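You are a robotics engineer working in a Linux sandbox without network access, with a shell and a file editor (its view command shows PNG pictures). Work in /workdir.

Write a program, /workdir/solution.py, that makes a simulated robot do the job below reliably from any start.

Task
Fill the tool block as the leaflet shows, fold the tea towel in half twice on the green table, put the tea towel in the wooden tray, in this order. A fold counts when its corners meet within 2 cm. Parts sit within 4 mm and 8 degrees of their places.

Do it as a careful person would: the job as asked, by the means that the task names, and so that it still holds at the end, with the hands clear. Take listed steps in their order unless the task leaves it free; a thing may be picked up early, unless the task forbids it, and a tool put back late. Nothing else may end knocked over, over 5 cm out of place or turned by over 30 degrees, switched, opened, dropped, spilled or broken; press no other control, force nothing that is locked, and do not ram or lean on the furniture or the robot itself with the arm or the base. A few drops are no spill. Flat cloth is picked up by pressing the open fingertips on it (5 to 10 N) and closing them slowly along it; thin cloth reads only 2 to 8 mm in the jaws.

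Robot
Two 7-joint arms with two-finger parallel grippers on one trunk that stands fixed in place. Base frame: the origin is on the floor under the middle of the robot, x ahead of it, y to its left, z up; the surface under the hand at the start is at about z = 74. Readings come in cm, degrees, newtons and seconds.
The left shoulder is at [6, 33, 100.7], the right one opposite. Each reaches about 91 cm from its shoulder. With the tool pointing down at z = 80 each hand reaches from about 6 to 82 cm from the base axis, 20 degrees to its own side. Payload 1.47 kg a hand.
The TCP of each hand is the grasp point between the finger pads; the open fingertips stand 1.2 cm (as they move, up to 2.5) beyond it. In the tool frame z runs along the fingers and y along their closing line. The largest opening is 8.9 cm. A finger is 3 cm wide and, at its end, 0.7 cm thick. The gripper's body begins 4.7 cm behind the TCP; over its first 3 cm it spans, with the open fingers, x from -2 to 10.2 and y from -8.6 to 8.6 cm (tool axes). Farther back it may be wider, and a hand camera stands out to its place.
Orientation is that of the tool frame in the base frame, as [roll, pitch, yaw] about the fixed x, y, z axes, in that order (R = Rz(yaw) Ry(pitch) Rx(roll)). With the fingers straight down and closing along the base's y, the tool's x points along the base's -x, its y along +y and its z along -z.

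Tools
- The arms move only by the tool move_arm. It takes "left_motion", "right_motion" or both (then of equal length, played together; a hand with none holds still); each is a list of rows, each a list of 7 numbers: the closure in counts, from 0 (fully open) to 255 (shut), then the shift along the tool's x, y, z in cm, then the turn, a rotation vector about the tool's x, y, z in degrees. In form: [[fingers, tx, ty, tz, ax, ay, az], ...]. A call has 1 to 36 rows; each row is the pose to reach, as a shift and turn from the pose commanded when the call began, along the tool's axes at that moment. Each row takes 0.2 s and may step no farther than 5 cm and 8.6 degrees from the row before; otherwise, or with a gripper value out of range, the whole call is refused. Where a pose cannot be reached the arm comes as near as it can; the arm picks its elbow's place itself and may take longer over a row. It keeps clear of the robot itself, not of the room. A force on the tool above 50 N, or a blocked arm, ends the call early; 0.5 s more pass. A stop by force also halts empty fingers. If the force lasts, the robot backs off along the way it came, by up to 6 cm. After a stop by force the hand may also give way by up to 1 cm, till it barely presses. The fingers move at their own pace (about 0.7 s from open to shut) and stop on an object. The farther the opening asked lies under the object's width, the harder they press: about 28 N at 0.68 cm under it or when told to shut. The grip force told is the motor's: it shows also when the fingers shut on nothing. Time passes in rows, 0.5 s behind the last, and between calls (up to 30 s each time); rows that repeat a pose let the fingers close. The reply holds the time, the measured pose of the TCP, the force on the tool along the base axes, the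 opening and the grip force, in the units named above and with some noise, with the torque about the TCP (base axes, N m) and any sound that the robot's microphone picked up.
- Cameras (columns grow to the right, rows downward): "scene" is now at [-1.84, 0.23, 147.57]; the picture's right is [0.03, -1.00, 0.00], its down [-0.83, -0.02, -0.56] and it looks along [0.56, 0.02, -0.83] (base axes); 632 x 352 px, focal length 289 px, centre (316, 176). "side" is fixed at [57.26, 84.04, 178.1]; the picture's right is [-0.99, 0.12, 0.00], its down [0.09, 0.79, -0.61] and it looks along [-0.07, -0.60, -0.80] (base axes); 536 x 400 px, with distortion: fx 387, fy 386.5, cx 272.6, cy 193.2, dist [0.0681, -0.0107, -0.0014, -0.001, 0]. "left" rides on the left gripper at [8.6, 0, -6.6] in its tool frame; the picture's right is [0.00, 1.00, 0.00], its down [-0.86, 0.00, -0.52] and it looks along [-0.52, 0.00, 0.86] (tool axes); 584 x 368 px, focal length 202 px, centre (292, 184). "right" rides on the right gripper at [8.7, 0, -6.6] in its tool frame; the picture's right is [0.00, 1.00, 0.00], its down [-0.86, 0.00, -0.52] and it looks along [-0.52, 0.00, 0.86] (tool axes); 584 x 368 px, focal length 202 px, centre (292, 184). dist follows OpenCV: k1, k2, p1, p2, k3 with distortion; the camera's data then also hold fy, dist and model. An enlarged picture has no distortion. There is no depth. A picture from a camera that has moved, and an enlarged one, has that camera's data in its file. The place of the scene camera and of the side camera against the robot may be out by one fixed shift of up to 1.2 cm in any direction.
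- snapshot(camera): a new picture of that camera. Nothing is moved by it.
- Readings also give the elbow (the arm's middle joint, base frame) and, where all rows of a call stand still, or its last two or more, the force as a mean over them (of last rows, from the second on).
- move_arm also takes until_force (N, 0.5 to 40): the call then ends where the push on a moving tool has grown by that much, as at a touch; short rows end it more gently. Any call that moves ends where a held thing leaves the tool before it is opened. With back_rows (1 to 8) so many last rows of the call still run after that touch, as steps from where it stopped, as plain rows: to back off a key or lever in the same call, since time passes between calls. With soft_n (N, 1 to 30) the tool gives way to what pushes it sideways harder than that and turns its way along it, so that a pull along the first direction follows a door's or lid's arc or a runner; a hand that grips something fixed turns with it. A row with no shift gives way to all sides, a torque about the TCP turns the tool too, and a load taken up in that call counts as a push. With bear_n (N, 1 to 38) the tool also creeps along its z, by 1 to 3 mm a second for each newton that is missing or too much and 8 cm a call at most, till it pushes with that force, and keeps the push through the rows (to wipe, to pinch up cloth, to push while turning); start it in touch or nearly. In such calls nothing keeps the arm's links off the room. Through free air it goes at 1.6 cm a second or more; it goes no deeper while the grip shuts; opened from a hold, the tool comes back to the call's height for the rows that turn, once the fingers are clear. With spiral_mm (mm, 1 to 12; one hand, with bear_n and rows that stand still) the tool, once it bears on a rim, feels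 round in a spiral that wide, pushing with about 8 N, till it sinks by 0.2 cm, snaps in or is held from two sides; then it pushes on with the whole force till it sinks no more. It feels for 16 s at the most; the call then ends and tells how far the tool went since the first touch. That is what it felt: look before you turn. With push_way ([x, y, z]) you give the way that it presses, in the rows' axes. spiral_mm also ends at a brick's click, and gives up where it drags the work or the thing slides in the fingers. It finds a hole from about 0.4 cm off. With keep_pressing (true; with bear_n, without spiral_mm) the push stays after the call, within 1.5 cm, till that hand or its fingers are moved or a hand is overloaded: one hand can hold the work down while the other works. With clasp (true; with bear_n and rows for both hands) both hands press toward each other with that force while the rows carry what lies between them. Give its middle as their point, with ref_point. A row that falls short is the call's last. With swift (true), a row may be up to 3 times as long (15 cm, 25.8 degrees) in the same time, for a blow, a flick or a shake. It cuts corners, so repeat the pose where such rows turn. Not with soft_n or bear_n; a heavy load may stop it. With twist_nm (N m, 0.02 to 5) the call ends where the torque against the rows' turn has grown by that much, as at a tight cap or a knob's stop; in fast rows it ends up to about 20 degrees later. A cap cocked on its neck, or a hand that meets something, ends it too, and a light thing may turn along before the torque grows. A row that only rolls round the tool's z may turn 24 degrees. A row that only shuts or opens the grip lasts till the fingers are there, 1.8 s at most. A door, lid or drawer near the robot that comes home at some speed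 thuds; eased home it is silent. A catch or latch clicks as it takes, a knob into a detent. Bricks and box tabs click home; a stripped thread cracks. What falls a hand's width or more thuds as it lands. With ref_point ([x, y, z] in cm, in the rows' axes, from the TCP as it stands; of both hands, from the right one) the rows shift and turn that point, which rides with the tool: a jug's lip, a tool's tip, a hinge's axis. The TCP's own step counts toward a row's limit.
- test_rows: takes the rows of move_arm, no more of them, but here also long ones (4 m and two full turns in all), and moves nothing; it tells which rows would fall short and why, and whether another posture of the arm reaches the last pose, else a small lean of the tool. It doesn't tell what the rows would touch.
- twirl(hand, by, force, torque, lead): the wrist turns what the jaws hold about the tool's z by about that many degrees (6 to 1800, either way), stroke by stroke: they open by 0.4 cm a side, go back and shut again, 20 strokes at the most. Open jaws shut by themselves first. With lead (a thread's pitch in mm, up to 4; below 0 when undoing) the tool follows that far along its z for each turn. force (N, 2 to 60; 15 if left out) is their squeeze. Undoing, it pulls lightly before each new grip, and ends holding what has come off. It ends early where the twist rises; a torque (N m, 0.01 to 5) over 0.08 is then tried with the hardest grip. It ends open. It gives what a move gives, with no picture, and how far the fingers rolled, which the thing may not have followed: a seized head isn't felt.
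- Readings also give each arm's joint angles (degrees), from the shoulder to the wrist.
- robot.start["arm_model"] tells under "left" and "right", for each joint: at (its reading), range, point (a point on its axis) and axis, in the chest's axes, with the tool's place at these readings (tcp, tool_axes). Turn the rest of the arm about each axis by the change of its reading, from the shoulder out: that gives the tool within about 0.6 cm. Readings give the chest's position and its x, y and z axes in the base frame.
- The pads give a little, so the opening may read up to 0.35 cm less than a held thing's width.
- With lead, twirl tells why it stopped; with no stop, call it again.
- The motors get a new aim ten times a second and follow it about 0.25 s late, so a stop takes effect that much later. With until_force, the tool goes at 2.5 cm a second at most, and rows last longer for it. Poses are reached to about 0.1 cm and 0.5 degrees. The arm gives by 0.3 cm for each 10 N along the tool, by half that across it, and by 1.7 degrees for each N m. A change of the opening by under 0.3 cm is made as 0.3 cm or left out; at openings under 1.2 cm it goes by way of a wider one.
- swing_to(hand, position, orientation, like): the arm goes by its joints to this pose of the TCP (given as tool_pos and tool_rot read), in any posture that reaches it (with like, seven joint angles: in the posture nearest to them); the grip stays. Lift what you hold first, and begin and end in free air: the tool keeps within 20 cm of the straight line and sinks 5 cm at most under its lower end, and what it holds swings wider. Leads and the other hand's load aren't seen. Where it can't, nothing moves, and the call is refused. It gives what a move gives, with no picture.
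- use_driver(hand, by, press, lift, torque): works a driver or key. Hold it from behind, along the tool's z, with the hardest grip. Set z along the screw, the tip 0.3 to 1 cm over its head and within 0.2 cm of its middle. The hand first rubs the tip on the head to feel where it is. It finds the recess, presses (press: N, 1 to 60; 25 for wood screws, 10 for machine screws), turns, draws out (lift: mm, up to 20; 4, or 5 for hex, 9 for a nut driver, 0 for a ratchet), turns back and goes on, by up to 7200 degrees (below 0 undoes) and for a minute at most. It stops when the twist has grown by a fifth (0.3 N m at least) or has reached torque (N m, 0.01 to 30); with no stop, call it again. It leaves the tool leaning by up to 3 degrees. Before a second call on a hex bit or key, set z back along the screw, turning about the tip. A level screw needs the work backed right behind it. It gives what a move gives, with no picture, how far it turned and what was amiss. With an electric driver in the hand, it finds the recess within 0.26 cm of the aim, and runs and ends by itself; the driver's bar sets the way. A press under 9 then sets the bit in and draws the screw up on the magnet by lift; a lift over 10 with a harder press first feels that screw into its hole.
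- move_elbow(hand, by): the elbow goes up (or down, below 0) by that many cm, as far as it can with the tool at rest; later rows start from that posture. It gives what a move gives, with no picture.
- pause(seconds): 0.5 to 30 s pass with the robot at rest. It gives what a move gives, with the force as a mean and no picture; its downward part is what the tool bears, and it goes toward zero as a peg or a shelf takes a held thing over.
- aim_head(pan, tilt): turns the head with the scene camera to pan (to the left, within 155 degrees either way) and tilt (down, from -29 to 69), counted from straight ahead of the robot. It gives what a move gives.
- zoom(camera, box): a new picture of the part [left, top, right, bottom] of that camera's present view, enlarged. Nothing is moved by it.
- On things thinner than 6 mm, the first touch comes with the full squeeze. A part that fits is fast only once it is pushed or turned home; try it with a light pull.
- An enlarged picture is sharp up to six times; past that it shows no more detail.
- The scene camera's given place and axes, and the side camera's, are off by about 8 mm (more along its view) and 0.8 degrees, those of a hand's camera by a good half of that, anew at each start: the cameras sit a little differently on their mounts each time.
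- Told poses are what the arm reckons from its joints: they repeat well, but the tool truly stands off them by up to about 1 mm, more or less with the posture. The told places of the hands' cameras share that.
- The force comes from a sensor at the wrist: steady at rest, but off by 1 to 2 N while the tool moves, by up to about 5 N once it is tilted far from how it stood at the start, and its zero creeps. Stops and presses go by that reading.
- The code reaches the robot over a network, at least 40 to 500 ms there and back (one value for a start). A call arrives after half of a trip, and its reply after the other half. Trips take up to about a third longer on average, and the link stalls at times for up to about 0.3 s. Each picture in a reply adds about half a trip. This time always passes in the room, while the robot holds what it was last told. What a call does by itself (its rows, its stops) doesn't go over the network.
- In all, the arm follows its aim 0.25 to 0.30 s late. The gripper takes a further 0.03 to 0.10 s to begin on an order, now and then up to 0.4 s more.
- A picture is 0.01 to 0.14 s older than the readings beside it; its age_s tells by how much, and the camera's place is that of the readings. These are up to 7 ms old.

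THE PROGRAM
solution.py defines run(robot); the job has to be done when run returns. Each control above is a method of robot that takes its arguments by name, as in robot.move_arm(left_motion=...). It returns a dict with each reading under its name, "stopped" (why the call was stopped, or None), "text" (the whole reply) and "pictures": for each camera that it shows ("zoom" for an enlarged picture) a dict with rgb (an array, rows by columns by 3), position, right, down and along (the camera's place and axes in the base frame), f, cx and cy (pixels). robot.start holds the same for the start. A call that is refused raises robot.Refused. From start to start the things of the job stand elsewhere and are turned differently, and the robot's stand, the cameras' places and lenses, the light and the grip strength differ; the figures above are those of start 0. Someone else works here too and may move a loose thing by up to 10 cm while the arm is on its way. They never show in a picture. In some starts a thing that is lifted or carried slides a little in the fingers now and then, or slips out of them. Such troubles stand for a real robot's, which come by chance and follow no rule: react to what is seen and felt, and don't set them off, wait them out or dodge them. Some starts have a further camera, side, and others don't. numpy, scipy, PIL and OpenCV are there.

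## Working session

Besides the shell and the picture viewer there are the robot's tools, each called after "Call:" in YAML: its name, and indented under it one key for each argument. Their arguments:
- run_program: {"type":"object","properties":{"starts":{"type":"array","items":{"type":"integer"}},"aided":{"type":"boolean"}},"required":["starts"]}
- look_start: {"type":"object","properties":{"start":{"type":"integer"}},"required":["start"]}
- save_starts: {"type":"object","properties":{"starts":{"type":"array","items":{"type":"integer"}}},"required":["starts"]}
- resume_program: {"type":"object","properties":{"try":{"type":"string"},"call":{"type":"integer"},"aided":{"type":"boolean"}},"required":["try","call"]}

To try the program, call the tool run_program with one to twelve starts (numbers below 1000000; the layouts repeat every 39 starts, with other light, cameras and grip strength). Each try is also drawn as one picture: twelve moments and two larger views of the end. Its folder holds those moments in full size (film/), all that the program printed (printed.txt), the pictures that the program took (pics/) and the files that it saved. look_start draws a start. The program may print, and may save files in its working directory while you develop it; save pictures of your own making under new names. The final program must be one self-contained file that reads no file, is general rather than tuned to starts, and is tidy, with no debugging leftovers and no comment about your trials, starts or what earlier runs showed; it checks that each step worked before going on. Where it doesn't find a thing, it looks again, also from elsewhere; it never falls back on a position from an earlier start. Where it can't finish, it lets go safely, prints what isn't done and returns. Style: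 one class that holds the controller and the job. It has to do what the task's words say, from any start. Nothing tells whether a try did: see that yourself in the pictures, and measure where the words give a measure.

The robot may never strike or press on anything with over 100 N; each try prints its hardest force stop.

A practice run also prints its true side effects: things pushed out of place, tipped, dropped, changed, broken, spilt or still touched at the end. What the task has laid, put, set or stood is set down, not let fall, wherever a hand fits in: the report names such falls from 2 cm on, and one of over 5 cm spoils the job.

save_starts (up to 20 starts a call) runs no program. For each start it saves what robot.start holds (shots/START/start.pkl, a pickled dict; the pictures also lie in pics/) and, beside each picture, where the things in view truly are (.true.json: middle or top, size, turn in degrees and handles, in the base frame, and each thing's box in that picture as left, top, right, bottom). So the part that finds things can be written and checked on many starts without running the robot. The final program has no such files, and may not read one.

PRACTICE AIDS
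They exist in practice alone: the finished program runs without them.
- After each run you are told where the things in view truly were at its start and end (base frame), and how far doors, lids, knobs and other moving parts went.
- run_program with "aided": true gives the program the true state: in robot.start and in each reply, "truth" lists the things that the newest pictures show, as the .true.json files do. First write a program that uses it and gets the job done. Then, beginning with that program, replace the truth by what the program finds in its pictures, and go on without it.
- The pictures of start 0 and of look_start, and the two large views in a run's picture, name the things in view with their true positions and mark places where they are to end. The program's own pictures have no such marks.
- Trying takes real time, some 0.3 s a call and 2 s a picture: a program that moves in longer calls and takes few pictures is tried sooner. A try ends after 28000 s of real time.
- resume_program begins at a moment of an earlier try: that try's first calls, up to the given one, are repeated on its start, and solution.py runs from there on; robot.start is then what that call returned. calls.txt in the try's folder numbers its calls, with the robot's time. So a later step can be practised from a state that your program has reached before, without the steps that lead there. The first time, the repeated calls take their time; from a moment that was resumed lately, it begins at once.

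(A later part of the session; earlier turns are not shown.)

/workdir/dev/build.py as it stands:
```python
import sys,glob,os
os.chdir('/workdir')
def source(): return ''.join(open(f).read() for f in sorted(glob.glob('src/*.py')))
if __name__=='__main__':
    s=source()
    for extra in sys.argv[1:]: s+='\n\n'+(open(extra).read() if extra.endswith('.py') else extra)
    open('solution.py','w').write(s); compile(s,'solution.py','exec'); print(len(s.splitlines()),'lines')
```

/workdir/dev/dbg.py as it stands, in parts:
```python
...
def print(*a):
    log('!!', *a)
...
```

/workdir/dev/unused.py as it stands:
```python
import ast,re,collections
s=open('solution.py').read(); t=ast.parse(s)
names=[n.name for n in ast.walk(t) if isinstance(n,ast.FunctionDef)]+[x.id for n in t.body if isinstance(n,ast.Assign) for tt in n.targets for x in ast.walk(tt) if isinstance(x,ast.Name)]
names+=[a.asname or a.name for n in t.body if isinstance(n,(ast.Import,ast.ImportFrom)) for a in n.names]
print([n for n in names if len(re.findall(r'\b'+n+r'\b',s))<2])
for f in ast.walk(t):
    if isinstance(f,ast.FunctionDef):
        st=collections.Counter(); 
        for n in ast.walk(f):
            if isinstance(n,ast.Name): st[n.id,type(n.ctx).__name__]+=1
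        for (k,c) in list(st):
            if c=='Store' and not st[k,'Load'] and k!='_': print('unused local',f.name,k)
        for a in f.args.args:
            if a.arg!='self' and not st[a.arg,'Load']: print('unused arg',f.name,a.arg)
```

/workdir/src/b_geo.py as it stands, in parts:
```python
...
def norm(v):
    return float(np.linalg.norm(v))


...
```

```bash
cd /workdir; python dev/build.py; awk 'length>120' solution.py; python dev/unused.py; cp solution.py /tmp/solution_110.py
```

```text
2142 lines
['__init__']
```

Call:
run_program:
  starts: [31200,31203,31204,31205,31208,31214,31215,31217,31220,31223,31229,31237]

```text
start 31200: the program ran to its end; ended at 709 s after 353 calls; force stops 0; side effects: none; picture: runs/110_start31200/film.png
truly, at the start (base frame, cm): tool block middle [59.5, 33.7, 76.0], turned 89.0 degrees; little spade middle [41.1, 30.8, 74.7], turned -174.0 degrees; little rake middle [29.5, 25.2, 74.7], turned -180.0 degrees; little tamper middle [45.3, 33.1, 74.7], turned -180.0 degrees; little brush middle [35.3, 31.6, 74.7], turned 179.0 degrees; little dibber middle [50.7, 32.6, 74.7], turned 167.0 degrees; gravel vial middle [66.4, 6.8, 77.0], turned 146.0 degrees; sand vial middle [83.0, -2.7, 77.0], turned 166.0 degrees; charcoal vial middle [67.6, -9.2, 77.0], turned -148.0 degrees; chalk vial middle [84.6, 5.7, 77.0], turned 20.0 degrees; bark vial middle [64.5, 16.8, 77.0], turned -86.0 degrees; tea towel middle [42.8, -4.6, 74.1], its own corners [[28.8, -25.6, 74.1], [56.9, -24.7, 74.1], [56.2, 15.5, 74.1], [28.1, 14.7, 74.1]], 100% lying open; green table top [66.5, 0.0, 74.0], turned 90.0 degrees; wooden tray top [58.4, -40.9, 74.5], turned 70.0 degrees
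truly, at the end (base frame, cm): tool block middle [59.6, 33.7, 76.0], turned 89.0 degrees; little spade middle [56.8, 24.3, 82.4], turned 88.0 degrees; little rake middle [56.9, 29.1, 81.9], turned 89.0 degrees; little tamper middle [56.9, 33.7, 81.9], turned 89.0 degrees; little brush middle [57.1, 38.4, 82.2], turned 89.0 degrees; little dibber middle [57.2, 43.1, 82.3], turned 88.0 degrees; gravel vial middle [61.2, 24.2, 79.4], turned 168.0 degrees; sand vial middle [61.3, 29.0, 79.4], turned -173.0 degrees; charcoal vial middle [61.4, 33.7, 79.4], turned 65.0 degrees; chalk vial middle [61.6, 38.4, 79.4], turned 18.0 degrees; bark vial middle [61.7, 43.1, 79.4], turned -73.0 degrees; tea towel middle [57.5, -41.0, 74.9], its own corners [[63.0, -51.1, 74.6], [62.8, -50.9, 74.8], [62.8, -52.0, 74.9], [61.8, -51.6, 75.8]], 29% lying open; green table top [66.5, 0.0, 74.0], turned 90.0 degrees; wooden tray top [58.4, -41.0, 74.5], turned 68.0 degrees; wooden tray middle [58.4, -41.0, 75.4], turned -112.0 degrees; folded yellow t-shirt middle [51.5, 76.8, 77.1], turned -89.0 degrees
Trying again: the sand vial has slid far in the fingers.
The job is done.

start 31203: the program ran to its end; ended at 732 s after 347 calls; force stops 0; side effects: none; picture: runs/110_start31203/film.png
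truly, at the start (base frame, cm): tool block middle [58.9, 38.8, 76.0], turned 89.0 degrees; little spade middle [39.8, 30.2, 74.7], turned 179.0 degrees; little rake middle [29.9, 28.4, 74.7], turned 175.0 degrees; little tamper middle [44.9, 25.0, 74.7], turned 173.0 degrees; little brush middle [35.4, 26.5, 74.7], turned -177.0 degrees; little dibber middle [50.7, 29.0, 74.7], turned -172.0 degrees; gravel vial middle [62.2, 1.9, 77.0], turned -78.0 degrees; sand vial middle [67.8, -1.5, 77.0], turned -147.0 degrees; charcoal vial middle [82.6, -4.1, 77.0], turned -131.0 degrees; chalk vial middle [67.8, 6.8, 77.0], turned 26.0 degrees; bark vial middle [77.4, -16.6, 77.0], turned 26.0 degrees; tea towel middle [45.1, -10.2, 74.1], its own corners [[30.1, -30.5, 74.1], [58.3, -30.9, 74.1], [59.4, 9.3, 74.1], [31.3, 9.7, 74.1]], 100% lying open; green table top [66.5, -5.0, 74.0], turned 90.0 degrees; wooden tray top [57.0, -43.2, 74.5], turned 79.0 degrees; wooden tray middle [57.0, -43.2, 75.4], turned -101.0 degrees
truly, at the end (base frame, cm): tool block middle [62.4, 34.1, 76.0], turned 86.0 degrees; little spade middle [59.2, 24.9, 82.4], turned 87.0 degrees; little rake middle [59.5, 29.6, 81.9], turned 86.0 degrees; little tamper middle [59.8, 34.3, 81.9], turned 87.0 degrees; little brush middle [60.0, 38.9, 82.2], turned 87.0 degrees; little dibber middle [60.3, 43.6, 82.3], turned 86.0 degrees; gravel vial middle [63.6, 24.7, 79.4], turned -50.0 degrees; sand vial middle [63.8, 29.2, 79.4], turned 59.0 degrees; charcoal vial middle [64.2, 33.9, 79.4], turned -128.0 degrees; chalk vial middle [64.5, 38.7, 79.4], turned 46.0 degrees; bark vial middle [64.8, 43.4, 79.4], turned 70.0 degrees; tea towel middle [56.0, -44.0, 74.9], its own corners [[62.9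, -53.1, 74.6], [62.9, -52.9, 74.8], [63.3, -53.9, 74.9], [62.6, -52.8, 76.1]], 28% lying open; green table top [66.5, -5.0, 74.0], turned 90.0 degrees; wooden tray top [57.2, -43.8, 74.5], turned 78.0 degrees; wooden tray middle [57.2, -43.8, 75.4], turned -102.0 degrees; folded yellow t-shirt middle [51.5, 71.8, 77.1], turned -89.0 degrees
Trying again: the block has been moved.
The job is done.

start 31204: the program ran to its end; ended at 707 s after 321 calls; force stops 0; side effects: none; picture: runs/110_start31204/film.png
truly, at the start (base frame, cm): tool block middle [54.5, 37.8, 76.0], turned 87.0 degrees; little spade middle [34.8, 27.3, 74.7], turned -178.0 degrees; little rake middle [26.6, 23.7, 74.7], turned 172.0 degrees; little tamper middle [40.1, 21.5, 74.7], turned -173.0 degrees; little brush middle [31.1, 26.4, 74.7], turned -180.0 degrees; little dibber middle [45.2, 22.4, 74.7], turned -173.0 degrees; gravel vial middle [67.9, 1.4, 77.0], turned -177.0 degrees; sand vial middle [57.4, -9.7, 77.0], turned -55.0 degrees; charcoal vial middle [62.7, -11.6, 77.0], turned -173.0 degrees; chalk vial middle [59.9, 7.2, 77.0], turned 33.0 degrees; bark vial middle [61.5, -2.4, 77.0], turned -97.0 degrees; tea towel middle [37.3, -9.1, 74.1], its own corners [[23.1, -30.0, 74.1], [51.3, -29.3, 74.1], [50.8, 10.9, 74.1], [22.7, 10.3, 74.1]], 100% lying open; green table top [61.5, -5.0, 74.0], turned 90.0 degrees; wooden tray top [39.9, -47.5, 74.5], turned 107.0 degrees; tool block leaflet middle [76.2, 30.0, 87.3], turned -85.0 degrees; wooden tray middle [39.9, -47.5, 75.4], turned -73.0 degrees
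truly, at the end (base frame, cm): tool block middle [54.6, 37.8, 76.0], turned 87.0 degrees; little spade middle [51.5, 28.5, 82.4], turned 87.0 degrees; little rake middle [51.8, 33.2, 81.9], turned 87.0 degrees; little tamper middle [52.0, 37.9, 81.9], turned 87.0 degrees; little brush middle [52.2, 42.7, 82.2], turned 87.0 degrees; little dibber middle [52.5, 47.4, 82.3], turned 87.0 degrees; gravel vial middle [56.0, 28.3, 79.4], turned -173.0 degrees; sand vial middle [56.2, 33.0, 79.4], turned -15.0 degrees; charcoal vial middle [56.3, 37.7, 79.4], turned 43.0 degrees; chalk vial middle [56.7, 42.4, 79.4], turned 56.0 degrees; bark vial middle [56.9, 47.1, 79.4], turned -67.0 degrees; tea towel middle [39.8, -48.3, 74.9], its own corners [[50.5, -52.8, 74.6], [50.2, -52.8, 74.8], [50.8, -53.4, 74.9], [49.8, -53.6, 75.8]], 28% lying open; green table top [61.5, -5.0, 74.0], turned 90.0 degrees; wooden tray top [39.9, -47.4, 74.5], turned 106.0 degrees; wooden tray middle [39.9, -47.4, 75.4], turned -74.0 degrees; folded yellow t-shirt middle [46.5, 71.8, 77.1], turned -89.0 degrees
The job is done.

start 31205: the program ran to its end; ended at 643 s after 306 calls; force stops 0; side effects: none; picture: runs/110_start31205/film.png
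truly, at the start (base frame, cm): tool block middle [62.4, 28.7, 76.0], turned -97.0 degrees; little spade middle [40.2, 26.6, 74.7], turned -177.0 degrees; little rake middle [30.4, 22.5, 74.7], turned -180.0 degrees; little tamper middle [46.2, 30.6, 74.7], turned 179.0 degrees; little brush middle [35.1, 26.8, 74.7], turned -179.0 degrees; little dibber middle [51.5, 33.7, 74.7], turned 167.0 degrees; gravel vial middle [61.5, 4.7, 77.0], turned 104.0 degrees; sand vial middle [67.9, -5.6, 77.0], turned -27.0 degrees; charcoal vial middle [77.2, -10.0, 77.0], turned -10.0 degrees; chalk vial middle [47.4, 15.8, 77.0], turned -109.0 degrees; bark vial middle [72.8, 7.3, 77.0], turned 158.0 degrees; tea towel middle [42.9, -8.0, 74.1], its own corners [[27.9, -28.3, 74.1], [56.1, -28.7, 74.1], [57.2, 11.5, 74.1], [29.1, 11.9, 74.1]], 100% lying open; green table top [66.5, -5.0, 74.0], turned 90.0 degrees; wooden tray top [47.3, -47.6, 74.5], turned 70.0 degrees; wooden tray middle [47.3, -47.6, 75.4], turned -110.0 degrees; tool block leaflet middle [91.3, 19.6, 87.3], turned -85.0 degrees
truly, at the end (base frame, cm): tool block middle [62.4, 28.7, 76.0], turned -97.0 degrees; little spade middle [66.1, 37.8, 82.4], turned 83.0 degrees; little rake middle [65.5, 33.0, 81.9], turned 83.0 degrees; little tamper middle [64.9, 28.4, 81.9], turned 83.0 degrees; little brush middle [64.3, 23.8, 82.2], turned 83.0 degrees; little dibber middle [63.8, 19.1, 82.3], turned 83.0 degrees; gravel vial middle [61.8, 38.3, 79.4], turned 124.0 degrees; sand vial middle [61.3, 33.6, 79.4], turned -2.0 degrees; charcoal vial middle [60.6, 28.9, 79.4], turned 14.0 degrees; chalk vial middle [60.1, 24.3, 79.4], turned -93.0 degrees; bark vial middle [59.4, 19.5, 79.4], turned 172.0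 degrees; tea towel middle [46.1, -47.1, 75.0], its own corners [[51.2, -57.3, 74.6], [51.2, -56.9, 74.8], [51.4, -58.2, 74.9], [51.1, -57.0, 76.1]], 28% lying open; green table top [66.5, -5.0, 74.0], turned 90.0 degrees; wooden tray top [46.9, -47.0, 74.5], turned 69.0 degrees; wooden tray middle [46.9, -47.0, 75.4], turned -111.0 degrees; folded yellow t-shirt middle [51.5, 71.8, 77.1], turned -89.0 degrees
The job is done.

start 31208: the program ran to its end; ended at 673 s after 309 calls; force stops 0; side effects: none; picture: runs/110_start31208/film.png
truly, at the start (base frame, cm): tool block middle [55.6, 32.9, 76.0], turned -101.0 degrees; little spade middle [36.0, 29.3, 74.7], turned 175.0 degrees; little rake middle [26.3, 28.8, 74.7], turned -178.0 degrees; little tamper middle [41.9, 38.8, 74.7], turned 176.0 degrees; little brush middle [30.3, 29.8, 74.7], turned -178.0 degrees; little dibber middle [46.1, 35.8, 74.7], turned 179.0 degrees; gravel vial middle [43.7, 19.8, 77.0], turned 56.0 degrees; sand vial middle [62.5, -6.6, 77.0], turned 93.0 degrees; charcoal vial middle [58.4, 12.6, 77.0], turned 10.0 degrees; chalk vial middle [66.9, -15.5, 77.0], turned -83.0 degrees; bark vial middle [61.8, 0.9, 77.0], turned -154.0 degrees; tea towel middle [39.7, -3.4, 74.1], its own corners [[24.9, -23.9, 74.1], [53.0, -24.1, 74.1], [53.9, 16.2, 74.1], [25.7, 16.4, 74.1]], 100% lying open; green table top [61.5, 0.0, 74.0], turned 90.0 degrees; wooden tray top [41.0, -40.2, 74.5], turned 105.0 degrees
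truly, at the end (base frame, cm): tool block middle [55.6, 32.9, 76.0], turned -101.0 degrees; little spade middle [59.9, 41.7, 82.4], turned 79.0 degrees; little rake middle [59.0, 37.1, 81.9], turned 79.0 degrees; little tamper middle [58.2, 32.5, 81.9], turned 79.0 degrees; little brush middle [57.3, 27.9, 82.2], turned 79.0 degrees; little dibber middle [56.5, 23.2, 82.3], turned 79.0 degrees; gravel vial middle [55.6, 42.6, 79.4], turned 64.0 degrees; sand vial middle [54.8, 37.9, 79.4], turned 117.0 degrees; charcoal vial middle [53.9, 33.3, 79.4], turned 20.0 degrees; chalk vial middle [53.0, 28.7, 79.4], turned -55.0 degrees; bark vial middle [52.2, 24.0, 79.4], turned -135.0 degrees; tea towel middle [40.3, -40.9, 74.9], its own corners [[50.9, -45.7, 74.6], [50.7, -45.4, 74.8], [51.2, -45.9, 74.9], [50.4, -46.0, 75.8]], 28% lying open; green table top [61.5, 0.0, 74.0], turned 90.0 degrees; wooden tray top [40.8, -40.0, 74.5], turned 105.0 degrees; wooden tray middle [40.8, -40.0, 75.4], turned -75.0 degrees; folded yellow t-shirt middle [46.5, 76.8, 77.1], turned -89.0 degrees
The job is done.

start 31214: the program ran to its end; ended at 662 s after 323 calls; force stops 0; side effects: none; picture: runs/110_start31214/film.png
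truly, at the start (base frame, cm): tool block middle [61.9, 28.2, 76.0], turned -83.0 degrees; little spade middle [41.4, 20.0, 74.7], turned -180.0 degrees; little rake middle [31.6, 27.5, 74.7], turned -179.0 degrees; little tamper middle [45.7, 22.4, 74.7], turned -175.0 degrees; little brush middle [35.9, 20.6, 74.7], turned 175.0 degrees; little dibber middle [50.3, 26.2, 74.7], turned -177.0 degrees; gravel vial middle [62.1, -6.5, 77.0], turned -169.0 degrees; sand vial middle [63.4, -21.9, 77.0], turned -24.0 degrees; charcoal vial middle [71.7, -13.1, 77.0], turned 84.0 degrees; chalk vial middle [70.4, -3.3, 77.0], turned -176.0 degrees; bark vial middle [62.2, 3.3, 77.0], turned 96.0 degrees; tea towel middle [44.7, -13.4, 74.1], its own corners [[29.9, -33.8, 74.1], [58.0, -34.1, 74.1], [58.9, 6.2, 74.1], [30.7, 6.4, 74.1]], 100% lying open; green table top [66.5, -10.0, 74.0], turned 90.0 degrees; wooden tray top [57.0, -52.2, 74.5], turned 79.0 degrees; tool block leaflet middle [81.0, 24.5, 87.3], turned -91.0 degrees
truly, at the end (base frame, cm): tool block middle [61.9, 28.2, 76.0], turned -83.0 degrees; little spade middle [63.3, 37.9, 82.4], turned 98.0 degrees; little rake middle [64.0, 33.2, 81.9], turned 93.0 degrees; little tamper middle [64.4, 28.5, 81.9], turned 97.0 degrees; little brush middle [65.1, 23.8, 82.2], turned 97.0 degrees; little dibber middle [65.6, 19.2, 82.3], turned 97.0 degrees; gravel vial middle [59.0, 37.4, 79.4], turned -127.0 degrees; sand vial middle [59.6, 32.6, 79.4], turned 27.0 degrees; charcoal vial middle [60.1, 27.9, 79.4], turned 125.0 degrees; chalk vial middle [60.8, 23.4, 79.4], turned -140.0 degrees; bark vial middle [61.3, 18.8, 79.4], turned 131.0 degrees; tea towel middle [55.3, -51.3, 74.9], its own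 corners [[62.6, -60.3, 74.6], [62.2, -60.1, 74.8], [62.9, -61.0, 75.0], [62.0, -60.4, 75.7]], 28% lying open; green table top [66.5, -10.0, 74.0], turned 90.0 degrees; wooden tray top [56.3, -51.8, 74.5], turned 78.0 degrees; wooden tray middle [56.3, -51.8, 75.4], turned -102.0 degrees; folded yellow t-shirt middle [51.5, 66.8, 77.1], turned -89.0 degrees
The job is done.

start 31215: the program ran to its end; ended at 640 s after 317 calls; force stops 0; side effects: none; picture: runs/110_start31215/film.png
truly, at the start (base frame, cm): tool block middle [59.4, 31.5, 76.0], turned -94.0 degrees; little spade middle [41.3, 30.7, 74.7], turned 179.0 degrees; little rake middle [31.5, 37.1, 74.7], turned 175.0 degrees; little tamper middle [45.3, 31.5, 74.7], turned -178.0 degrees; little brush middle [36.8, 28.9, 74.7], turned -174.0 degrees; little dibber middle [49.6, 34.9, 74.7], turned 174.0 degrees; gravel vial middle [61.5, 2.1, 77.0], turned -74.0 degrees; sand vial middle [73.6, 17.7, 77.0], turned 14.0 degrees; charcoal vial middle [65.9, 12.5, 77.0], turned -164.0 degrees; chalk vial middle [50.2, 20.9, 77.0], turned 72.0 degrees; bark vial middle [77.8, -10.3, 77.0], turned -47.0 degrees; tea towel middle [43.5, -5.0, 74.1], its own corners [[28.2, -25.1, 74.1], [56.3, -26.0, 74.1], [58.1, 14.2, 74.1], [30.0, 15.2, 74.1]], 100% lying open; green table top [66.5, 0.0, 74.0], turned 90.0 degrees; wooden tray top [45.6, -39.8, 74.5], turned 92.0 degrees; wooden tray middle [45.6, -39.8, 75.4], turned -88.0 degrees
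truly, at the end (base frame, cm): tool block middle [59.4, 31.5, 76.0], turned -94.0 degrees; little spade middle [62.7, 40.7, 82.4], turned 86.0 degrees; little rake middle [62.3, 36.0, 81.9], turned 85.0 degrees; little tamper middle [62.0, 31.4, 81.9], turned 85.0 degrees; little brush middle [61.6, 26.7, 82.2], turned 85.0 degrees; little dibber middle [61.3, 21.9, 82.3], turned 85.0 degrees; gravel vial middle [58.4, 41.1, 79.4], turned -49.0 degrees; sand vial middle [58.0, 36.3, 79.4], turned 2.0 degrees; charcoal vial middle [57.7, 31.6, 79.4], turned -150.0 degrees; chalk vial middle [57.3, 27.0, 79.4], turned 82.0 degrees; bark vial middle [57.0, 22.3, 79.4], turned 116.0 degrees; tea towel middle [45.9, -40.5, 74.9], its own corners [[55.1, -47.5, 74.6], [54.9, -47.3, 74.8], [55.6, -47.7, 74.9], [54.7, -47.6, 75.5]], 27% lying open; green table top [66.5, 0.0, 74.0], turned 90.0 degrees; wooden tray top [46.1, -40.1, 74.5], turned 91.0 degrees; wooden tray middle [46.1, -40.1, 75.4], turned -89.0 degrees; folded yellow t-shirt middle [51.5, 76.8, 77.1], turned -89.0 degrees
Trying again: the bark vial slipped out of the fingers.
The job is done.

start 31217: the program ran to its end; ended at 705 s after 322 calls; force stops 0; side effects: none; picture: runs/110_start31217/film.png
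truly, at the start (base frame, cm): tool block middle [60.4, 34.0, 76.0], turned 89.0 degrees; little spade middle [41.3, 24.9, 74.7], turned 177.0 degrees; little rake middle [29.7, 31.9, 74.7], turned -178.0 degrees; little tamper middle [47.7, 32.5, 74.7], turned 180.0 degrees; little brush middle [35.5, 21.5, 74.7], turned 180.0 degrees; little dibber middle [51.9, 24.8, 74.7], turned -178.0 degrees; gravel vial middle [63.9, -0.9, 77.0], turned -85.0 degrees; sand vial middle [77.4, -3.0, 77.0], turned -58.0 degrees; charcoal vial middle [64.5, -13.1, 77.0], turned 17.0 degrees; chalk vial middle [76.5, 9.6, 77.0], turned 17.0 degrees; bark vial middle [69.5, 9.4, 77.0], turned 97.0 degrees; tea towel middle [42.7, -6.4, 74.1], its own corners [[26.8, -26.0, 74.1], [54.9, -27.7, 74.1], [57.9, 12.4, 74.1], [29.8, 14.1, 74.1]], 100% lying open; green table top [66.5, -5.0, 74.0], turned 90.0 degrees; wooden tray top [48.5, -48.0, 74.5], turned 84.0 degrees
truly, at the end (base frame, cm): tool block middle [60.5, 34.0, 76.0], turned 89.0 degrees; little spade middle [57.7, 24.6, 82.4], turned 90.0 degrees; little rake middle [57.9, 29.4, 81.9], turned 89.0 degrees; little tamper middle [57.8, 34.1, 81.9], turned 90.0 degrees; little brush middle [57.9, 38.8, 82.2], turned 90.0 degrees; little dibber middle [57.9, 43.4, 82.3], turned 90.0 degrees; gravel vial middle [62.2, 24.6, 79.4], turned -55.0 degrees; sand vial middle [62.3, 29.3, 79.4], turned -32.0 degrees; charcoal vial middle [62.2, 34.1, 79.4], turned -126.0 degrees; chalk vial middle [62.3, 38.7, 79.4], turned -145.0 degrees; bark vial middle [62.4, 43.4, 79.4], turned 117.0 degrees; tea towel middle [47.6, -48.0, 74.9], its own corners [[55.5, -56.2, 74.6], [55.2, -56.2, 74.8], [56.0, -56.9, 74.9], [55.1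, -56.4, 75.8]], 28% lying open; green table top [66.5, -5.0, 74.0], turned 90.0 degrees; wooden tray top [48.4, -47.8, 74.5], turned 83.0 degrees; wooden tray middle [48.4, -47.8, 75.4], turned -97.0 degrees; folded yellow t-shirt middle [51.5, 71.8, 77.1], turned -89.0 degrees
The job is done.

start 31220: the program ran to its end; ended at 747 s after 386 calls; force stops 0; side effects: none; picture: runs/110_start31220/film.png
truly, at the start (base frame, cm): tool block middle [61.4, 24.6, 76.0], turned 84.0 degrees; little spade middle [41.0, 26.5, 74.7], turned -178.0 degrees; little rake middle [31.6, 33.0, 74.7], turned 178.0 degrees; little tamper middle [44.9, 27.8, 74.7], turned 179.0 degrees; little brush middle [36.5, 26.6, 74.7], turned 173.0 degrees; little dibber middle [49.4, 30.4, 74.7], turned -172.0 degrees; gravel vial middle [63.1, -22.4, 77.0], turned 131.0 degrees; sand vial middle [81.7, -12.6, 77.0], turned 106.0 degrees; charcoal vial middle [82.1, -3.5, 77.0], turned 7.0 degrees; chalk vial middle [72.7, -5.9, 77.0], turned -99.0 degrees; bark vial middle [64.4, 4.9, 77.0], turned 21.0 degrees; tea towel middle [43.7, -7.2, 74.1], its own corners [[29.6, -28.2, 74.1], [57.7, -27.4, 74.1], [57.1, 12.9, 74.1], [29.0, 12.1, 74.1]], 100% lying open; green table top [66.5, -5.0, 74.0], turned 90.0 degrees; wooden tray top [52.9, -44.5, 74.5], turned 73.0 degrees; wooden tray middle [52.9, -44.5, 75.4], turned -107.0 degrees; tool block leaflet middle [79.5, 29.3, 87.3], turned -88.0 degrees
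truly, at the end (base frame, cm): tool block middle [61.5, 24.6, 76.0], turned 84.0 degrees; little spade middle [57.9, 15.5, 82.4], turned 84.0 degrees; little rake middle [58.4, 20.2, 81.9], turned 84.0 degrees; little tamper middle [58.9, 24.8, 81.9], turned 84.0 degrees; little brush middle [59.4, 29.5, 82.2], turned 84.0 degrees; little dibber middle [59.9, 34.2, 82.3], turned 84.0 degrees; gravel vial middle [62.3, 15.0, 79.4], turned 174.0 degrees; sand vial middle [62.8, 19.7, 79.4], turned 131.0 degrees; charcoal vial middle [63.4, 24.4, 79.4], turned 26.0 degrees; chalk vial middle [63.9, 29.1, 79.4], turned -75.0 degrees; bark vial middle [64.4, 33.8, 79.4], turned 40.0 degrees; tea towel middle [52.0, -45.1, 74.9], its own corners [[57.7, -55.3, 74.6], [57.6, -55.0, 74.8], [58.0, -55.7, 74.9], [57.3, -55.0, 75.9]], 28% lying open; green table top [66.5, -5.0, 74.0], turned 90.0 degrees; wooden tray top [53.0, -44.9, 74.5], turned 72.0 degrees; wooden tray middle [53.0, -44.9, 75.4], turned -108.0 degrees; folded yellow t-shirt middle [51.5, 71.8, 77.1], turned -89.0 degrees
Trying again: the tamper didn't go into its hole.
The job is done.

start 31223: the program ran to its end; ended at 721 s after 320 calls; force stops 0; side effects: none; picture: runs/110_start31223/film.png
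truly, at the start (base frame, cm): tool block middle [55.7, 31.7, 76.0], turned -95.0 degrees; little spade middle [35.8, 26.8, 74.7], turned -176.0 degrees; little rake middle [25.6, 26.8, 74.7], turned 180.0 degrees; little tamper middle [40.6, 25.8, 74.7], turned -176.0 degrees; little brush middle [31.4, 27.9, 74.7], turned 178.0 degrees; little dibber middle [46.1, 25.6, 74.7], turned -168.0 degrees; gravel vial middle [56.3, 11.1, 77.0], turned 80.0 degrees; sand vial middle [40.4, 15.2, 77.0], turned 16.0 degrees; charcoal vial middle [65.2, -18.4, 77.0], turned 141.0 degrees; chalk vial middle [60.9, -6.2, 77.0], turned 23.0 degrees; bark vial middle [71.8, 2.0, 77.0], turned 17.0 degrees; tea towel middle [38.1, -9.1, 74.1], its own corners [[23.7, -29.8, 74.1], [51.8, -29.5, 74.1], [51.9, 10.8, 74.1], [23.7, 10.4, 74.1]], 100% lying open; green table top [61.5, -5.0, 74.0], turned 90.0 degrees; wooden tray top [47.5, -49.1, 74.5], turned 101.0 degrees; tool block leaflet middle [76.3, 30.0, 87.3], turned -91.0 degrees
truly, at the end (base frame, cm): tool block middle [55.7, 31.7, 76.0], turned -95.0 degrees; little spade middle [59.2, 40.8, 82.4], turned 85.0 degrees; little rake middle [58.7, 36.2, 81.9], turned 84.0 degrees; little tamper middle [58.3, 31.5, 81.9], turned 85.0 degrees; little brush middle [57.8, 26.7, 82.2], turned 84.0 degrees; little dibber middle [57.3, 22.1, 82.3], turned 84.0 degrees; gravel vial middle [54.8, 41.2, 79.4], turned 97.0 degrees; sand vial middle [54.3, 36.5, 79.4], turned 37.0 degrees; charcoal vial middle [54.0, 31.9, 79.4], turned -180.0 degrees; chalk vial middle [53.5, 27.1, 79.4], turned 55.0 degrees; bark vial middle [53.1, 22.5, 79.4], turned -27.0 degrees; tea towel middle [46.7, -49.3, 74.9], its own corners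 [[57.2, -54.8, 74.6], [56.9, -54.6, 74.8], [57.2, -55.0, 74.9], [56.5, -55.0, 75.7]], 27% lying open; green table top [61.5, -5.0, 74.0], turned 90.0 degrees; wooden tray top [47.4, -48.9, 74.5], turned 101.0 degrees; wooden tray middle [47.4, -48.9, 75.4], turned -79.0 degrees; folded yellow t-shirt middle [46.5, 71.8, 77.1], turned -89.0 degrees
The job is done.

start 31229: the program ran to its end; ended at 613 s after 314 calls; force stops 0; side effects: none; picture: runs/110_start31229/film.png
truly, at the start (base frame, cm): tool block middle [59.0, 30.0, 76.0], turned -92.0 degrees; little spade middle [40.7, 26.6, 74.7], turned -180.0 degrees; little rake middle [30.5, 21.8, 74.7], turned 179.0 degrees; little tamper middle [45.6, 33.3, 74.7], turned -173.0 degrees; little brush middle [36.1, 27.0, 74.7], turned 173.0 degrees; little dibber middle [50.6, 28.5, 74.7], turned 179.0 degrees; gravel vial middle [70.7, 2.0, 77.0], turned -137.0 degrees; sand vial middle [37.8, 15.7, 77.0], turned 169.0 degrees; charcoal vial middle [64.4, -12.6, 77.0], turned 1.0 degrees; chalk vial middle [66.7, 9.0, 77.0], turned 70.0 degrees; bark vial middle [83.3, -4.4, 77.0], turned 76.0 degrees; tea towel middle [44.7, -8.4, 74.1], its own corners [[29.9, -28.8, 74.1], [58.0, -29.1, 74.1], [58.9, 11.2, 74.1], [30.7, 11.4, 74.1]], 100% lying open; green table top [66.5, -5.0, 74.0], turned 90.0 degrees; wooden tray top [51.2, -45.7, 74.5], turned 68.0 degrees
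truly, at the end (base frame, cm): tool block middle [59.0, 30.0, 76.0], turned -92.0 degrees; little spade middle [61.9, 39.3, 82.4], turned 88.0 degrees; little rake middle [61.8, 34.6, 81.9], turned 88.0 degrees; little tamper middle [61.6, 29.9, 81.9], turned 88.0 degrees; little brush middle [61.4, 25.2, 82.2], turned 88.0 degrees; little dibber middle [61.2, 20.5, 82.3], turned 88.0 degrees; gravel vial middle [57.6, 39.5, 79.4], turned -113.0 degrees; sand vial middle [57.5, 34.8, 79.4], turned -164.0 degrees; charcoal vial middle [57.3, 30.1, 79.4], turned 37.0 degrees; chalk vial middle [57.1, 25.4, 79.4], turned 90.0 degrees; bark vial middle [56.9, 20.6, 79.4], turned 99.0 degrees; tea towel middle [49.9, -45.7, 74.9], its own corners [[54.8, -56.1, 74.6], [54.7, -55.8, 74.8], [54.8, -56.8, 74.9], [54.0, -56.4, 75.5]], 28% lying open; green table top [66.5, -5.0, 74.0], turned 90.0 degrees; wooden tray top [51.0, -45.5, 74.5], turned 67.0 degrees; wooden tray middle [51.0, -45.5, 75.4], turned -113.0 degrees; folded yellow t-shirt middle [51.5, 71.8, 77.1], turned -89.0 degrees
The job is done.

start 31237: the program ran to its end; ended at 685 s after 308 calls; force stops 0; side effects: none; picture: runs/110_start31237/film.png
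truly, at the start (base frame, cm): tool block middle [56.5, 33.3, 76.0], turned -82.0 degrees; little spade middle [36.4, 30.8, 74.7], turned 176.0 degrees; little rake middle [25.4, 24.5, 74.7], turned 173.0 degrees; little tamper middle [40.9, 30.1, 74.7], turned -175.0 degrees; little brush middle [31.4, 29.9, 74.7], turned 178.0 degrees; little dibber middle [45.3, 27.9, 74.7], turned 177.0 degrees; gravel vial middle [57.5, 14.5, 77.0], turned -120.0 degrees; sand vial middle [70.2, -1.2, 77.0], turned -51.0 degrees; charcoal vial middle [63.6, 6.4, 77.0], turned 156.0 degrees; chalk vial middle [64.0, 15.2, 77.0], turned -125.0 degrees; bark vial middle [58.4, -12.6, 77.0], turned 137.0 degrees; tea towel middle [37.8, -4.7, 74.1], its own corners [[22.3, -24.6, 74.1], [50.4, -25.8, 74.1], [52.6, 14.4, 74.1], [24.5, 15.6, 74.1]], 100% lying open; green table top [61.5, 0.0, 74.0], turned 90.0 degrees; wooden tray top [44.2, -42.0, 74.5], turned 65.0 degrees
truly, at the end (base frame, cm): tool block middle [56.2, 32.9, 76.0], turned -82.0 degrees; little spade middle [57.5, 42.6, 82.4], turned 98.0 degrees; little rake middle [58.2, 37.9, 81.9], turned 98.0 degrees; little tamper middle [58.8, 33.3, 81.9], turned 98.0 degrees; little brush middle [59.4, 28.7, 82.2], turned 98.0 degrees; little dibber middle [60.0, 23.9, 82.3], turned 98.0 degrees; gravel vial middle [53.1, 42.1, 79.4], turned -93.0 degrees; sand vial middle [53.8, 37.3, 79.4], turned -16.0 degrees; charcoal vial middle [54.4, 32.7, 79.4], turned -171.0 degrees; chalk vial middle [55.0, 28.1, 79.4], turned -100.0 degrees; bark vial middle [55.6, 23.3, 79.4], turned -175.0 degrees; tea towel middle [42.9, -42.3, 74.9], its own corners [[47.3, -53.0, 74.6], [47.2, -52.7, 74.8], [47.0, -53.8, 74.9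], [46.1, -53.1, 75.6]], 29% lying open; green table top [61.5, 0.0, 74.0], turned 90.0 degrees; wooden tray top [43.9, -41.8, 74.5], turned 63.0 degrees; wooden tray middle [43.9, -41.8, 75.4], turned -117.0 degrees; folded yellow t-shirt middle [46.5, 76.8, 77.1], turned -89.0 degrees
The job is done.
```

```bash
cd /workdir; ls runs/110_start31200; cat > /tmp/c110.py <<'EOF'
import numpy as np
C={31200:[[63.0,-51.1,74.6],[62.8,-50.9,74.8],[62.8,-52.0,74.9],[61.8,-51.6,75.8]],
31203:[[62.9,-53.1,74.6],[62.9,-52.9,74.8],[63.3,-53.9,74.9],[62.6,-52.8,76.1]],
31204:[[50.5,-52.8,74.6],[50.2,-52.8,74.8],[50.8,-53.4,74.9],[49.8,-53.6,75.8]],
31205:[[51.2,-57.3,74.6],[51.2,-56.9,74.8],[51.4,-58.2,74.9],[51.1,-57.0,76.1]],
31208:[[50.9,-45.7,74.6],[50.7,-45.4,74.8],[51.2,-45.9,74.9],[50.4,-46.0,75.8]],
31214:[[62.6,-60.3,74.6],[62.2,-60.1,74.8],[62.9,-61.0,75.0],[62.0,-60.4,75.7]],
31215:[[55.1,-47.5,74.6],[54.9,-47.3,74.8],[55.6,-47.7,74.9],[54.7,-47.6,75.5]],
31217:[[55.5,-56.2,74.6],[55.2,-56.2,74.8],[56.0,-56.9,74.9],[55.1,-56.4,75.8]],
31220:[[57.7,-55.3,74.6],[57.6,-55.0,74.8],[58.0,-55.7,74.9],[57.3,-55.0,75.9]],
31223:[[57.2,-54.8,74.6],[56.9,-54.6,74.8],[57.2,-55.0,74.9],[56.5,-55.0,75.7]],
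31229:[[54.8,-56.1,74.6],[54.7,-55.8,74.8],[54.8,-56.8,74.9],[54.0,-56.4,75.5]],
31237:[[47.3,-53.0,74.6],[47.2,-52.7,74.8],[47.0,-53.8,74.9],[46.1,-53.1,75.6]]}
for k,c in C.items():
    c=np.array(c); d=c[:,None]-c[None]
    print(k, np.linalg.norm(d,axis=2).max().round(2), np.linalg.norm(d[...,:2],axis=2).max().round(2))
EOF
python /tmp/c110.py; grep -H "drawn" runs/0[789]*/log.txt runs/10*/log.txt | grep " T " | sed 's/.*runs\///; s/\/log.txt.*T / /' | python -c "
import sys,re
r=[]
for l in sys.stdin:
    n=l.split()[0]; v=[float(x) for x in re.findall(r'-?\d+\.\d+',l.split(' ',1)[1])]
    r.append(((v[1]-v[0])/2,n))
print(len(r)); print([(round(a,1),n) for a,n in sorted(r,reverse=True)[:25]])
"; cat dev/exp_q.py; cat dev/exp_t4.py; cat dev/resume.py
```

```text
calls.txt
film
film.png
pics
printed.txt
solution.py
31200 1.77 1.3
31203 1.77 1.3
31204 1.6 1.06
31205 1.72 1.32
31208 1.33 0.81
31214 1.29 1.14
31215 1.09 0.91
31217 1.37 1.06
31220 1.41 0.99
31223 1.32 0.73
31229 1.24 1.0
31237 1.57 1.2
26
[(2.9, '097_start27334'), (1.4, '109_start11707'), (1.4, '097_start27343'), (1.1, '109_start7801'), (1.1, '108_start27416'), (1.1, '108_start27321'), (1.1, '109_start11731'), (1.0, '097_start27349'), (0.9, '108_start27388'), (0.9, '108_start27414'), (0.8, '097_start27356'), (0.8, '108_start27380'), (0.8, '108_start27389'), (0.7, '108_start27391'), (0.6, '108_start27413'), (0.6, '109_start15650'), (0.6, '108_start27382'), (0.6, '097_start27350'), (0.6, '097_start27341'), (0.5, '097_start27359'), (0.5, '109_start27310'), (0.4, '108_start27399'), (0.4, '097_start27339'), (0.4, '108_start27384'), (0.3, '108_start27412')]
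def MAIN(s):
    hands = HANDS
    y = s.pose('right')[1][:, 1] * (1, 1, 0); inward = unit(y * np.sign(y @ -X)); side = np.cross(inward, Z)
    t0 = s.tc(); F = np.array([side, -inward, Z]).T
    edges = {}
    for h in hands:
        p, R = s.pose(h); tip = p + R[:, 2] * fingertip(5.5)
        edges[h] = Record(spot=tip + inward * 5.5 / 2, inward=inward, axes=R, step=0)
    base = np.r_[np.arange(5.5 - STEP, 0, -STEP), 0, 0, 0]
    def pose(h, o):
        e = edges[h]; gap = max(o, 1.2); up = np.interp(o, *RISE)
        R = turn(np.cross(inward, Z), np.degrees(-np.arcsin(up / (gap + 0.7))))
        return tip_pose(e.spot - R @ inward * gap / 2 + Z * max(-up, 0) + Z * max(0.7 * up / (gap + .7), 0), R @ e.axes, gap)
    ops = {h: np.r_[[5.5] * max(k, 0), base, [0] * max(-k, 0)] for h, k in (('left', LEAD), ('right', -LEAD))}
    s.opening.update(ops)
    s.send({h: [pose(h, o) for o in ops[h]] for h, e in edges.items()}, bear_n=PINCH_PRESS)
    f = [s.reading[h + '_ft_force'][1] for h in hands]
    s.glide({h: [tip_pose(e.spot - inward * 1.5 + 0.8 * Z, e.axes)] for h, e in edges.items()}, 1.0)
    log('PQ', LEAD, STEP, RISE, [s.width(h) for h in hands], *[((q - o) @ F).round(1) for q, o in zip(s.tc()[1:3], t0[1:3])], 'f', f, [s.reading[h + '_ft_force'][1] for h in hands], 'grip', s.reading['left_gripper_force'])
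    s.robot.snapshot(camera='left')
class Dev(Dev):
    def draw(s, ways, step=1.5):
        super().draw(ways, step)
        if len(ways) == 2 and len(ways['right']) == 1: s.robot.snapshot(camera='left')

MODEL = {'left': {'at': [76.05, -22.1, -65.59, 118.24, -21.04, 72.41, -161.21], 'range': [[-175.0, 175.0], [-116.0, 118.0], [-175.0, 175.0], [-3.0, 181.0], [-175.0, 175.0], [-95.0, 178.0], [-175.0, 175.0]], 'point': [[6.0, 33.0, 0.0], [6.0, 33.0, 0.0], [3.34, 43.7, 27.15], [8.47, 42.9, 27.96], [42.35, 34.33, 24.53], [42.35, 34.33, 24.53], [49.55, 31.88, 14.84]], 'axis': [[0.0, 0.0, -1.0], [0.9705, 0.2411, 0.0], [0.0907, -0.3651, -0.9265], [0.1978, 0.9184, -0.3426], [-0.9028, 0.3068, 0.3015], [0.3217, 0.9468, -0.0002], [-0.0007, 0.0005, 1.0]], 'slides': [False, False, False, False, False, False, False], 'tcp': [49.56, 31.87, -0.14], 'tool_axes': [[-1.0, -0.0004, -0.0007], [-0.0004, 1.0, -0.0005], [0.0007, -0.0005, -1.0]]}, 'right': {'at': [60.46, -21.44, -21.35, 116.56, -7.68, 83.6, -138.74], 'range': [[-175.0, 175.0], [-116.0, 118.0], [-175.0, 175.0], [-3.0, 181.0], [-175.0, 175.0], [-95.0, 178.0], [-175.0, 175.0]], 'point': [[6.0, -33.0, 0.0], [6.0, -33.0, 0.0], [0.72, -42.32, 27.27], [4.63, -39.3, 29.06], [31.51, -17.03, 32.86], [31.51, -17.03, 32.86], [37.22, -12.01, 23.16]], 'axis': [[0.0, 0.0, 1.0], [-0.87, 0.4931, 0.0], [-0.1802, -0.318, 0.9308], [-0.6432, 0.754, 0.133], [0.7462, 0.6563, -0.1118], [-0.6604, 0.7509, 0.0003], [-0.0005, 0.0, -1.0]], 'slides': [False, False, False, False, False, False, False], 'tcp': [37.21, -12.01, 8.18], 'tool_axes': [[-1.0, -0.0012, 0.0005], [-0.0012, 1.0, 0.0], [-0.0005, 0.0, -1.0]]}}
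CHEST = [-0.0, -0.0, 100.7]
_run = run
def run(robot):
    st = robot.start
    st.setdefault('arm_model', MODEL); st.setdefault('chest position', CHEST)
    st['pictures'] = dict(st.get('pictures') or {})
    for h in HANDS:
        if h not in st['pictures']:
            r = robot.snapshot(camera=h); st['pictures'][h] = r['pictures'][h]
            if r.get('truth'): st['truth'] = list(st.get('truth') or []) + r['truth']
    _run(robot)
```

```bash
cd /workdir; for d in runs/0[5-9]*_start* runs/10*_start*; do [ -f $d/log.txt ] && grep -H "folds 1.*miss" $d/log.txt | head -1; done | python -c "
import sys,re,numpy as np
rows=[]
for l in sys.stdin:
    n=l.split('/')[1]; g=re.findall(r'\[([^\]]*)\]',l.split('miss')[1])
    a,b=[np.array([float(x) for x in k.split()]) for k in g[:2]]
    rows.append((n,a,b))
print(len(rows))
for n,a,b in rows:
    if max(np.hypot(*a[:2]),np.hypot(*b[:2]))>1.3: print(n,int(n.split('start')[1])%39,a,b)
print(len({n.split('start')[1] for n,_,_ in rows if int(n[:3])>=66}), len([1 for n,_,_ in rows if int(n[:3])>=66]))
"; ls runs/097_start27334/pics; grep -n "" runs/097_start27334/log.txt | cut -c1-220
```

```text
94
066_start23426 26 [-1.4  0.8  1. ] [-0.8 -0.9  0.2]
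075_start27328 28 [-1.2  0.7  0.7] [-3.2 -0.7  0.5]
075_start27334 34 [-2.3  1.4  0.4] [-1.4  0.7  0.9]
096_start27334 34 [0.3 0.4 1.8] [-1.6 -0.6  0.6]
097_start27334 34 [-1.9  0.6  0.7] [-3.3 -0.2  0.4]
62 80
000_left.json
000_left.png
000_right.json
000_right.png
000_scene.json
000_scene.png
000_side.json
000_side.png
001_zoom.json
001_zoom.png
002_zoom.json
002_zoom.png
007_right.json
007_right.png
011_right.json
011_right.png
018_left.json
018_left.png
030_right.json
030_right.png
035_right.json
035_right.png
049_right.json
049_right.png
1:[6 p3 t8] towel folds 0 sides [28.  39.8 28.  39.8] err [ 0.1  0.5 -0.1  0.3  0.2 -0.3  0.4 -0.1]
2:[12 p4 t33]  pinch [] [0.25, 0.29]
3:[13 p4 t34]  drawn [ 1.1 -0.1  1.1 -0.2] 3.1 T [-3.1, 2.7]
4:[22 p6 t56] towel folds 1 sides [14.5 40.8 16.  39.8] err [-1.8  0.1 -3.4 -0.3] miss [-1.9  0.6  0.7] [-3.3 -0.2  0.4]
5:[24 p6 t60]  swing right [-4. -2.  5.  0. -3. -1.  2.]
6:[29 p7 t71]  pinch [] [0.61]
7:[36 p8 t89] towel folds 2 sides [16.3 22.  16.  20.5] miss [-1.88  0.65  0.  ] [-1.65 -2.06  0.2 ] [ 1.58 -0.74  1.7 ] MAX 4.10 top 3.0 tray err [ 0.3 -0.4 -0.7] off [ 13.2 -25.8]
8:[36 p8 t89] END real 178 cpu 5
```

```bash
cd /workdir; python - <<'EOF'
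import cv2,numpy as np,glob
fs=['runs/097_start27334/pics/018_left.png']+[sorted(glob.glob(f'runs/097_start{s}/pics/0[12]*_left.png'))[0] for s in (27343,27339,27350)]
ims=[cv2.imread(f) for f in fs]
cv2.imwrite('view/a.png',np.vstack([np.hstack(ims[:2]),np.hstack(ims[2:])]))
print(fs)
EOF
cat runs/097_start27334/calls.txt | head -24; sed -n '/^def pinch_pose/,/^def cloth_edge/p' src/d_arm.py; grep -h "PQ" runs/09[89]*/log.txt runs/10[0-7]*/log.txt | cut -c1-220
```

```text
['runs/097_start27334/pics/018_left.png', 'runs/097_start27343/pics/020_left.png', 'runs/097_start27339/pics/023_left.png', 'runs/097_start27350/pics/026_left.png']
1 0.1 s zoom
2 0.6 s zoom
3 4.6 s move_arm
4 6.1 s move_arm
5 7.8 s move_arm
6 7.9 s snapshot
7 12.8 s move_arm
8 16.9 s move_arm
9 17.0 s snapshot
10 18.8 s move_arm
11 20.8 s move_arm
12 32.7 s move_arm
13 34.0 s move_arm
14 34.1 s snapshot
15 39.6 s move_arm
16 42.3 s move_arm
17 45.4 s move_arm
18 46.9 s move_arm
19 50.6 s move_arm
20 51.9 s move_arm
21 56.3 s move_arm
22 56.4 s snapshot
23 58.6 s move_arm
24 60.3 s swing_to
def pinch_pose(edge, opening):
    """The hand's pose at an edge of the cloth, with its inner fingertip on the layers and the outer on the table."""
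    gap = max(opening, 1.2)
    tilt = np.clip(np.arcsin(edge.step / (gap + 0.7)), 0, 0.26)
    tip = edge.spot - edge.inward * gap / 2 + Z * (gap / 2 + 0.7) * np.sin(tilt)
    return tip_pose(tip, turn(np.cross(edge.inward, Z), np.degrees(tilt)) @ edge.axes, gap)


def cloth_edge(side, point, inward, folds):
PQ 13 0.4 ([0, 5], [0, 0]) [0.25, 0.25] [ 1.4 -0.3  0.4] [-0.8 -0.4  0.3] f [0.1, -0.5] [-0.4, 0.2] grip 26.3
PQ 0 0.4 ([0, 1.5, 2.5, 3.6], [0, 0.5, 0.7, 0]) [0.25, 0.25] [ 1.9 -0.3  0.1] [-1.7 -1.4  2.1] f [-0.3, 0.8] [-1.7, 2.2] grip 21.5
PQ 0 0.4 ([0, 5], [-0.2, -0.2]) [0.25, 0.25] [ 1.4 -0.3  0.8] [-1.  -0.5  0.5] f [1.6, 0.4] [-0.2, 0.2] grip 26.3
PQ 0 0.4 ([0, 5], [0, 0]) [0.25, 0.25] [ 1.4 -0.4  0.4] [-0.8 -0.5  0.4] f [0.1, 0.2] [-0.7, 0.7] grip 28.2
```

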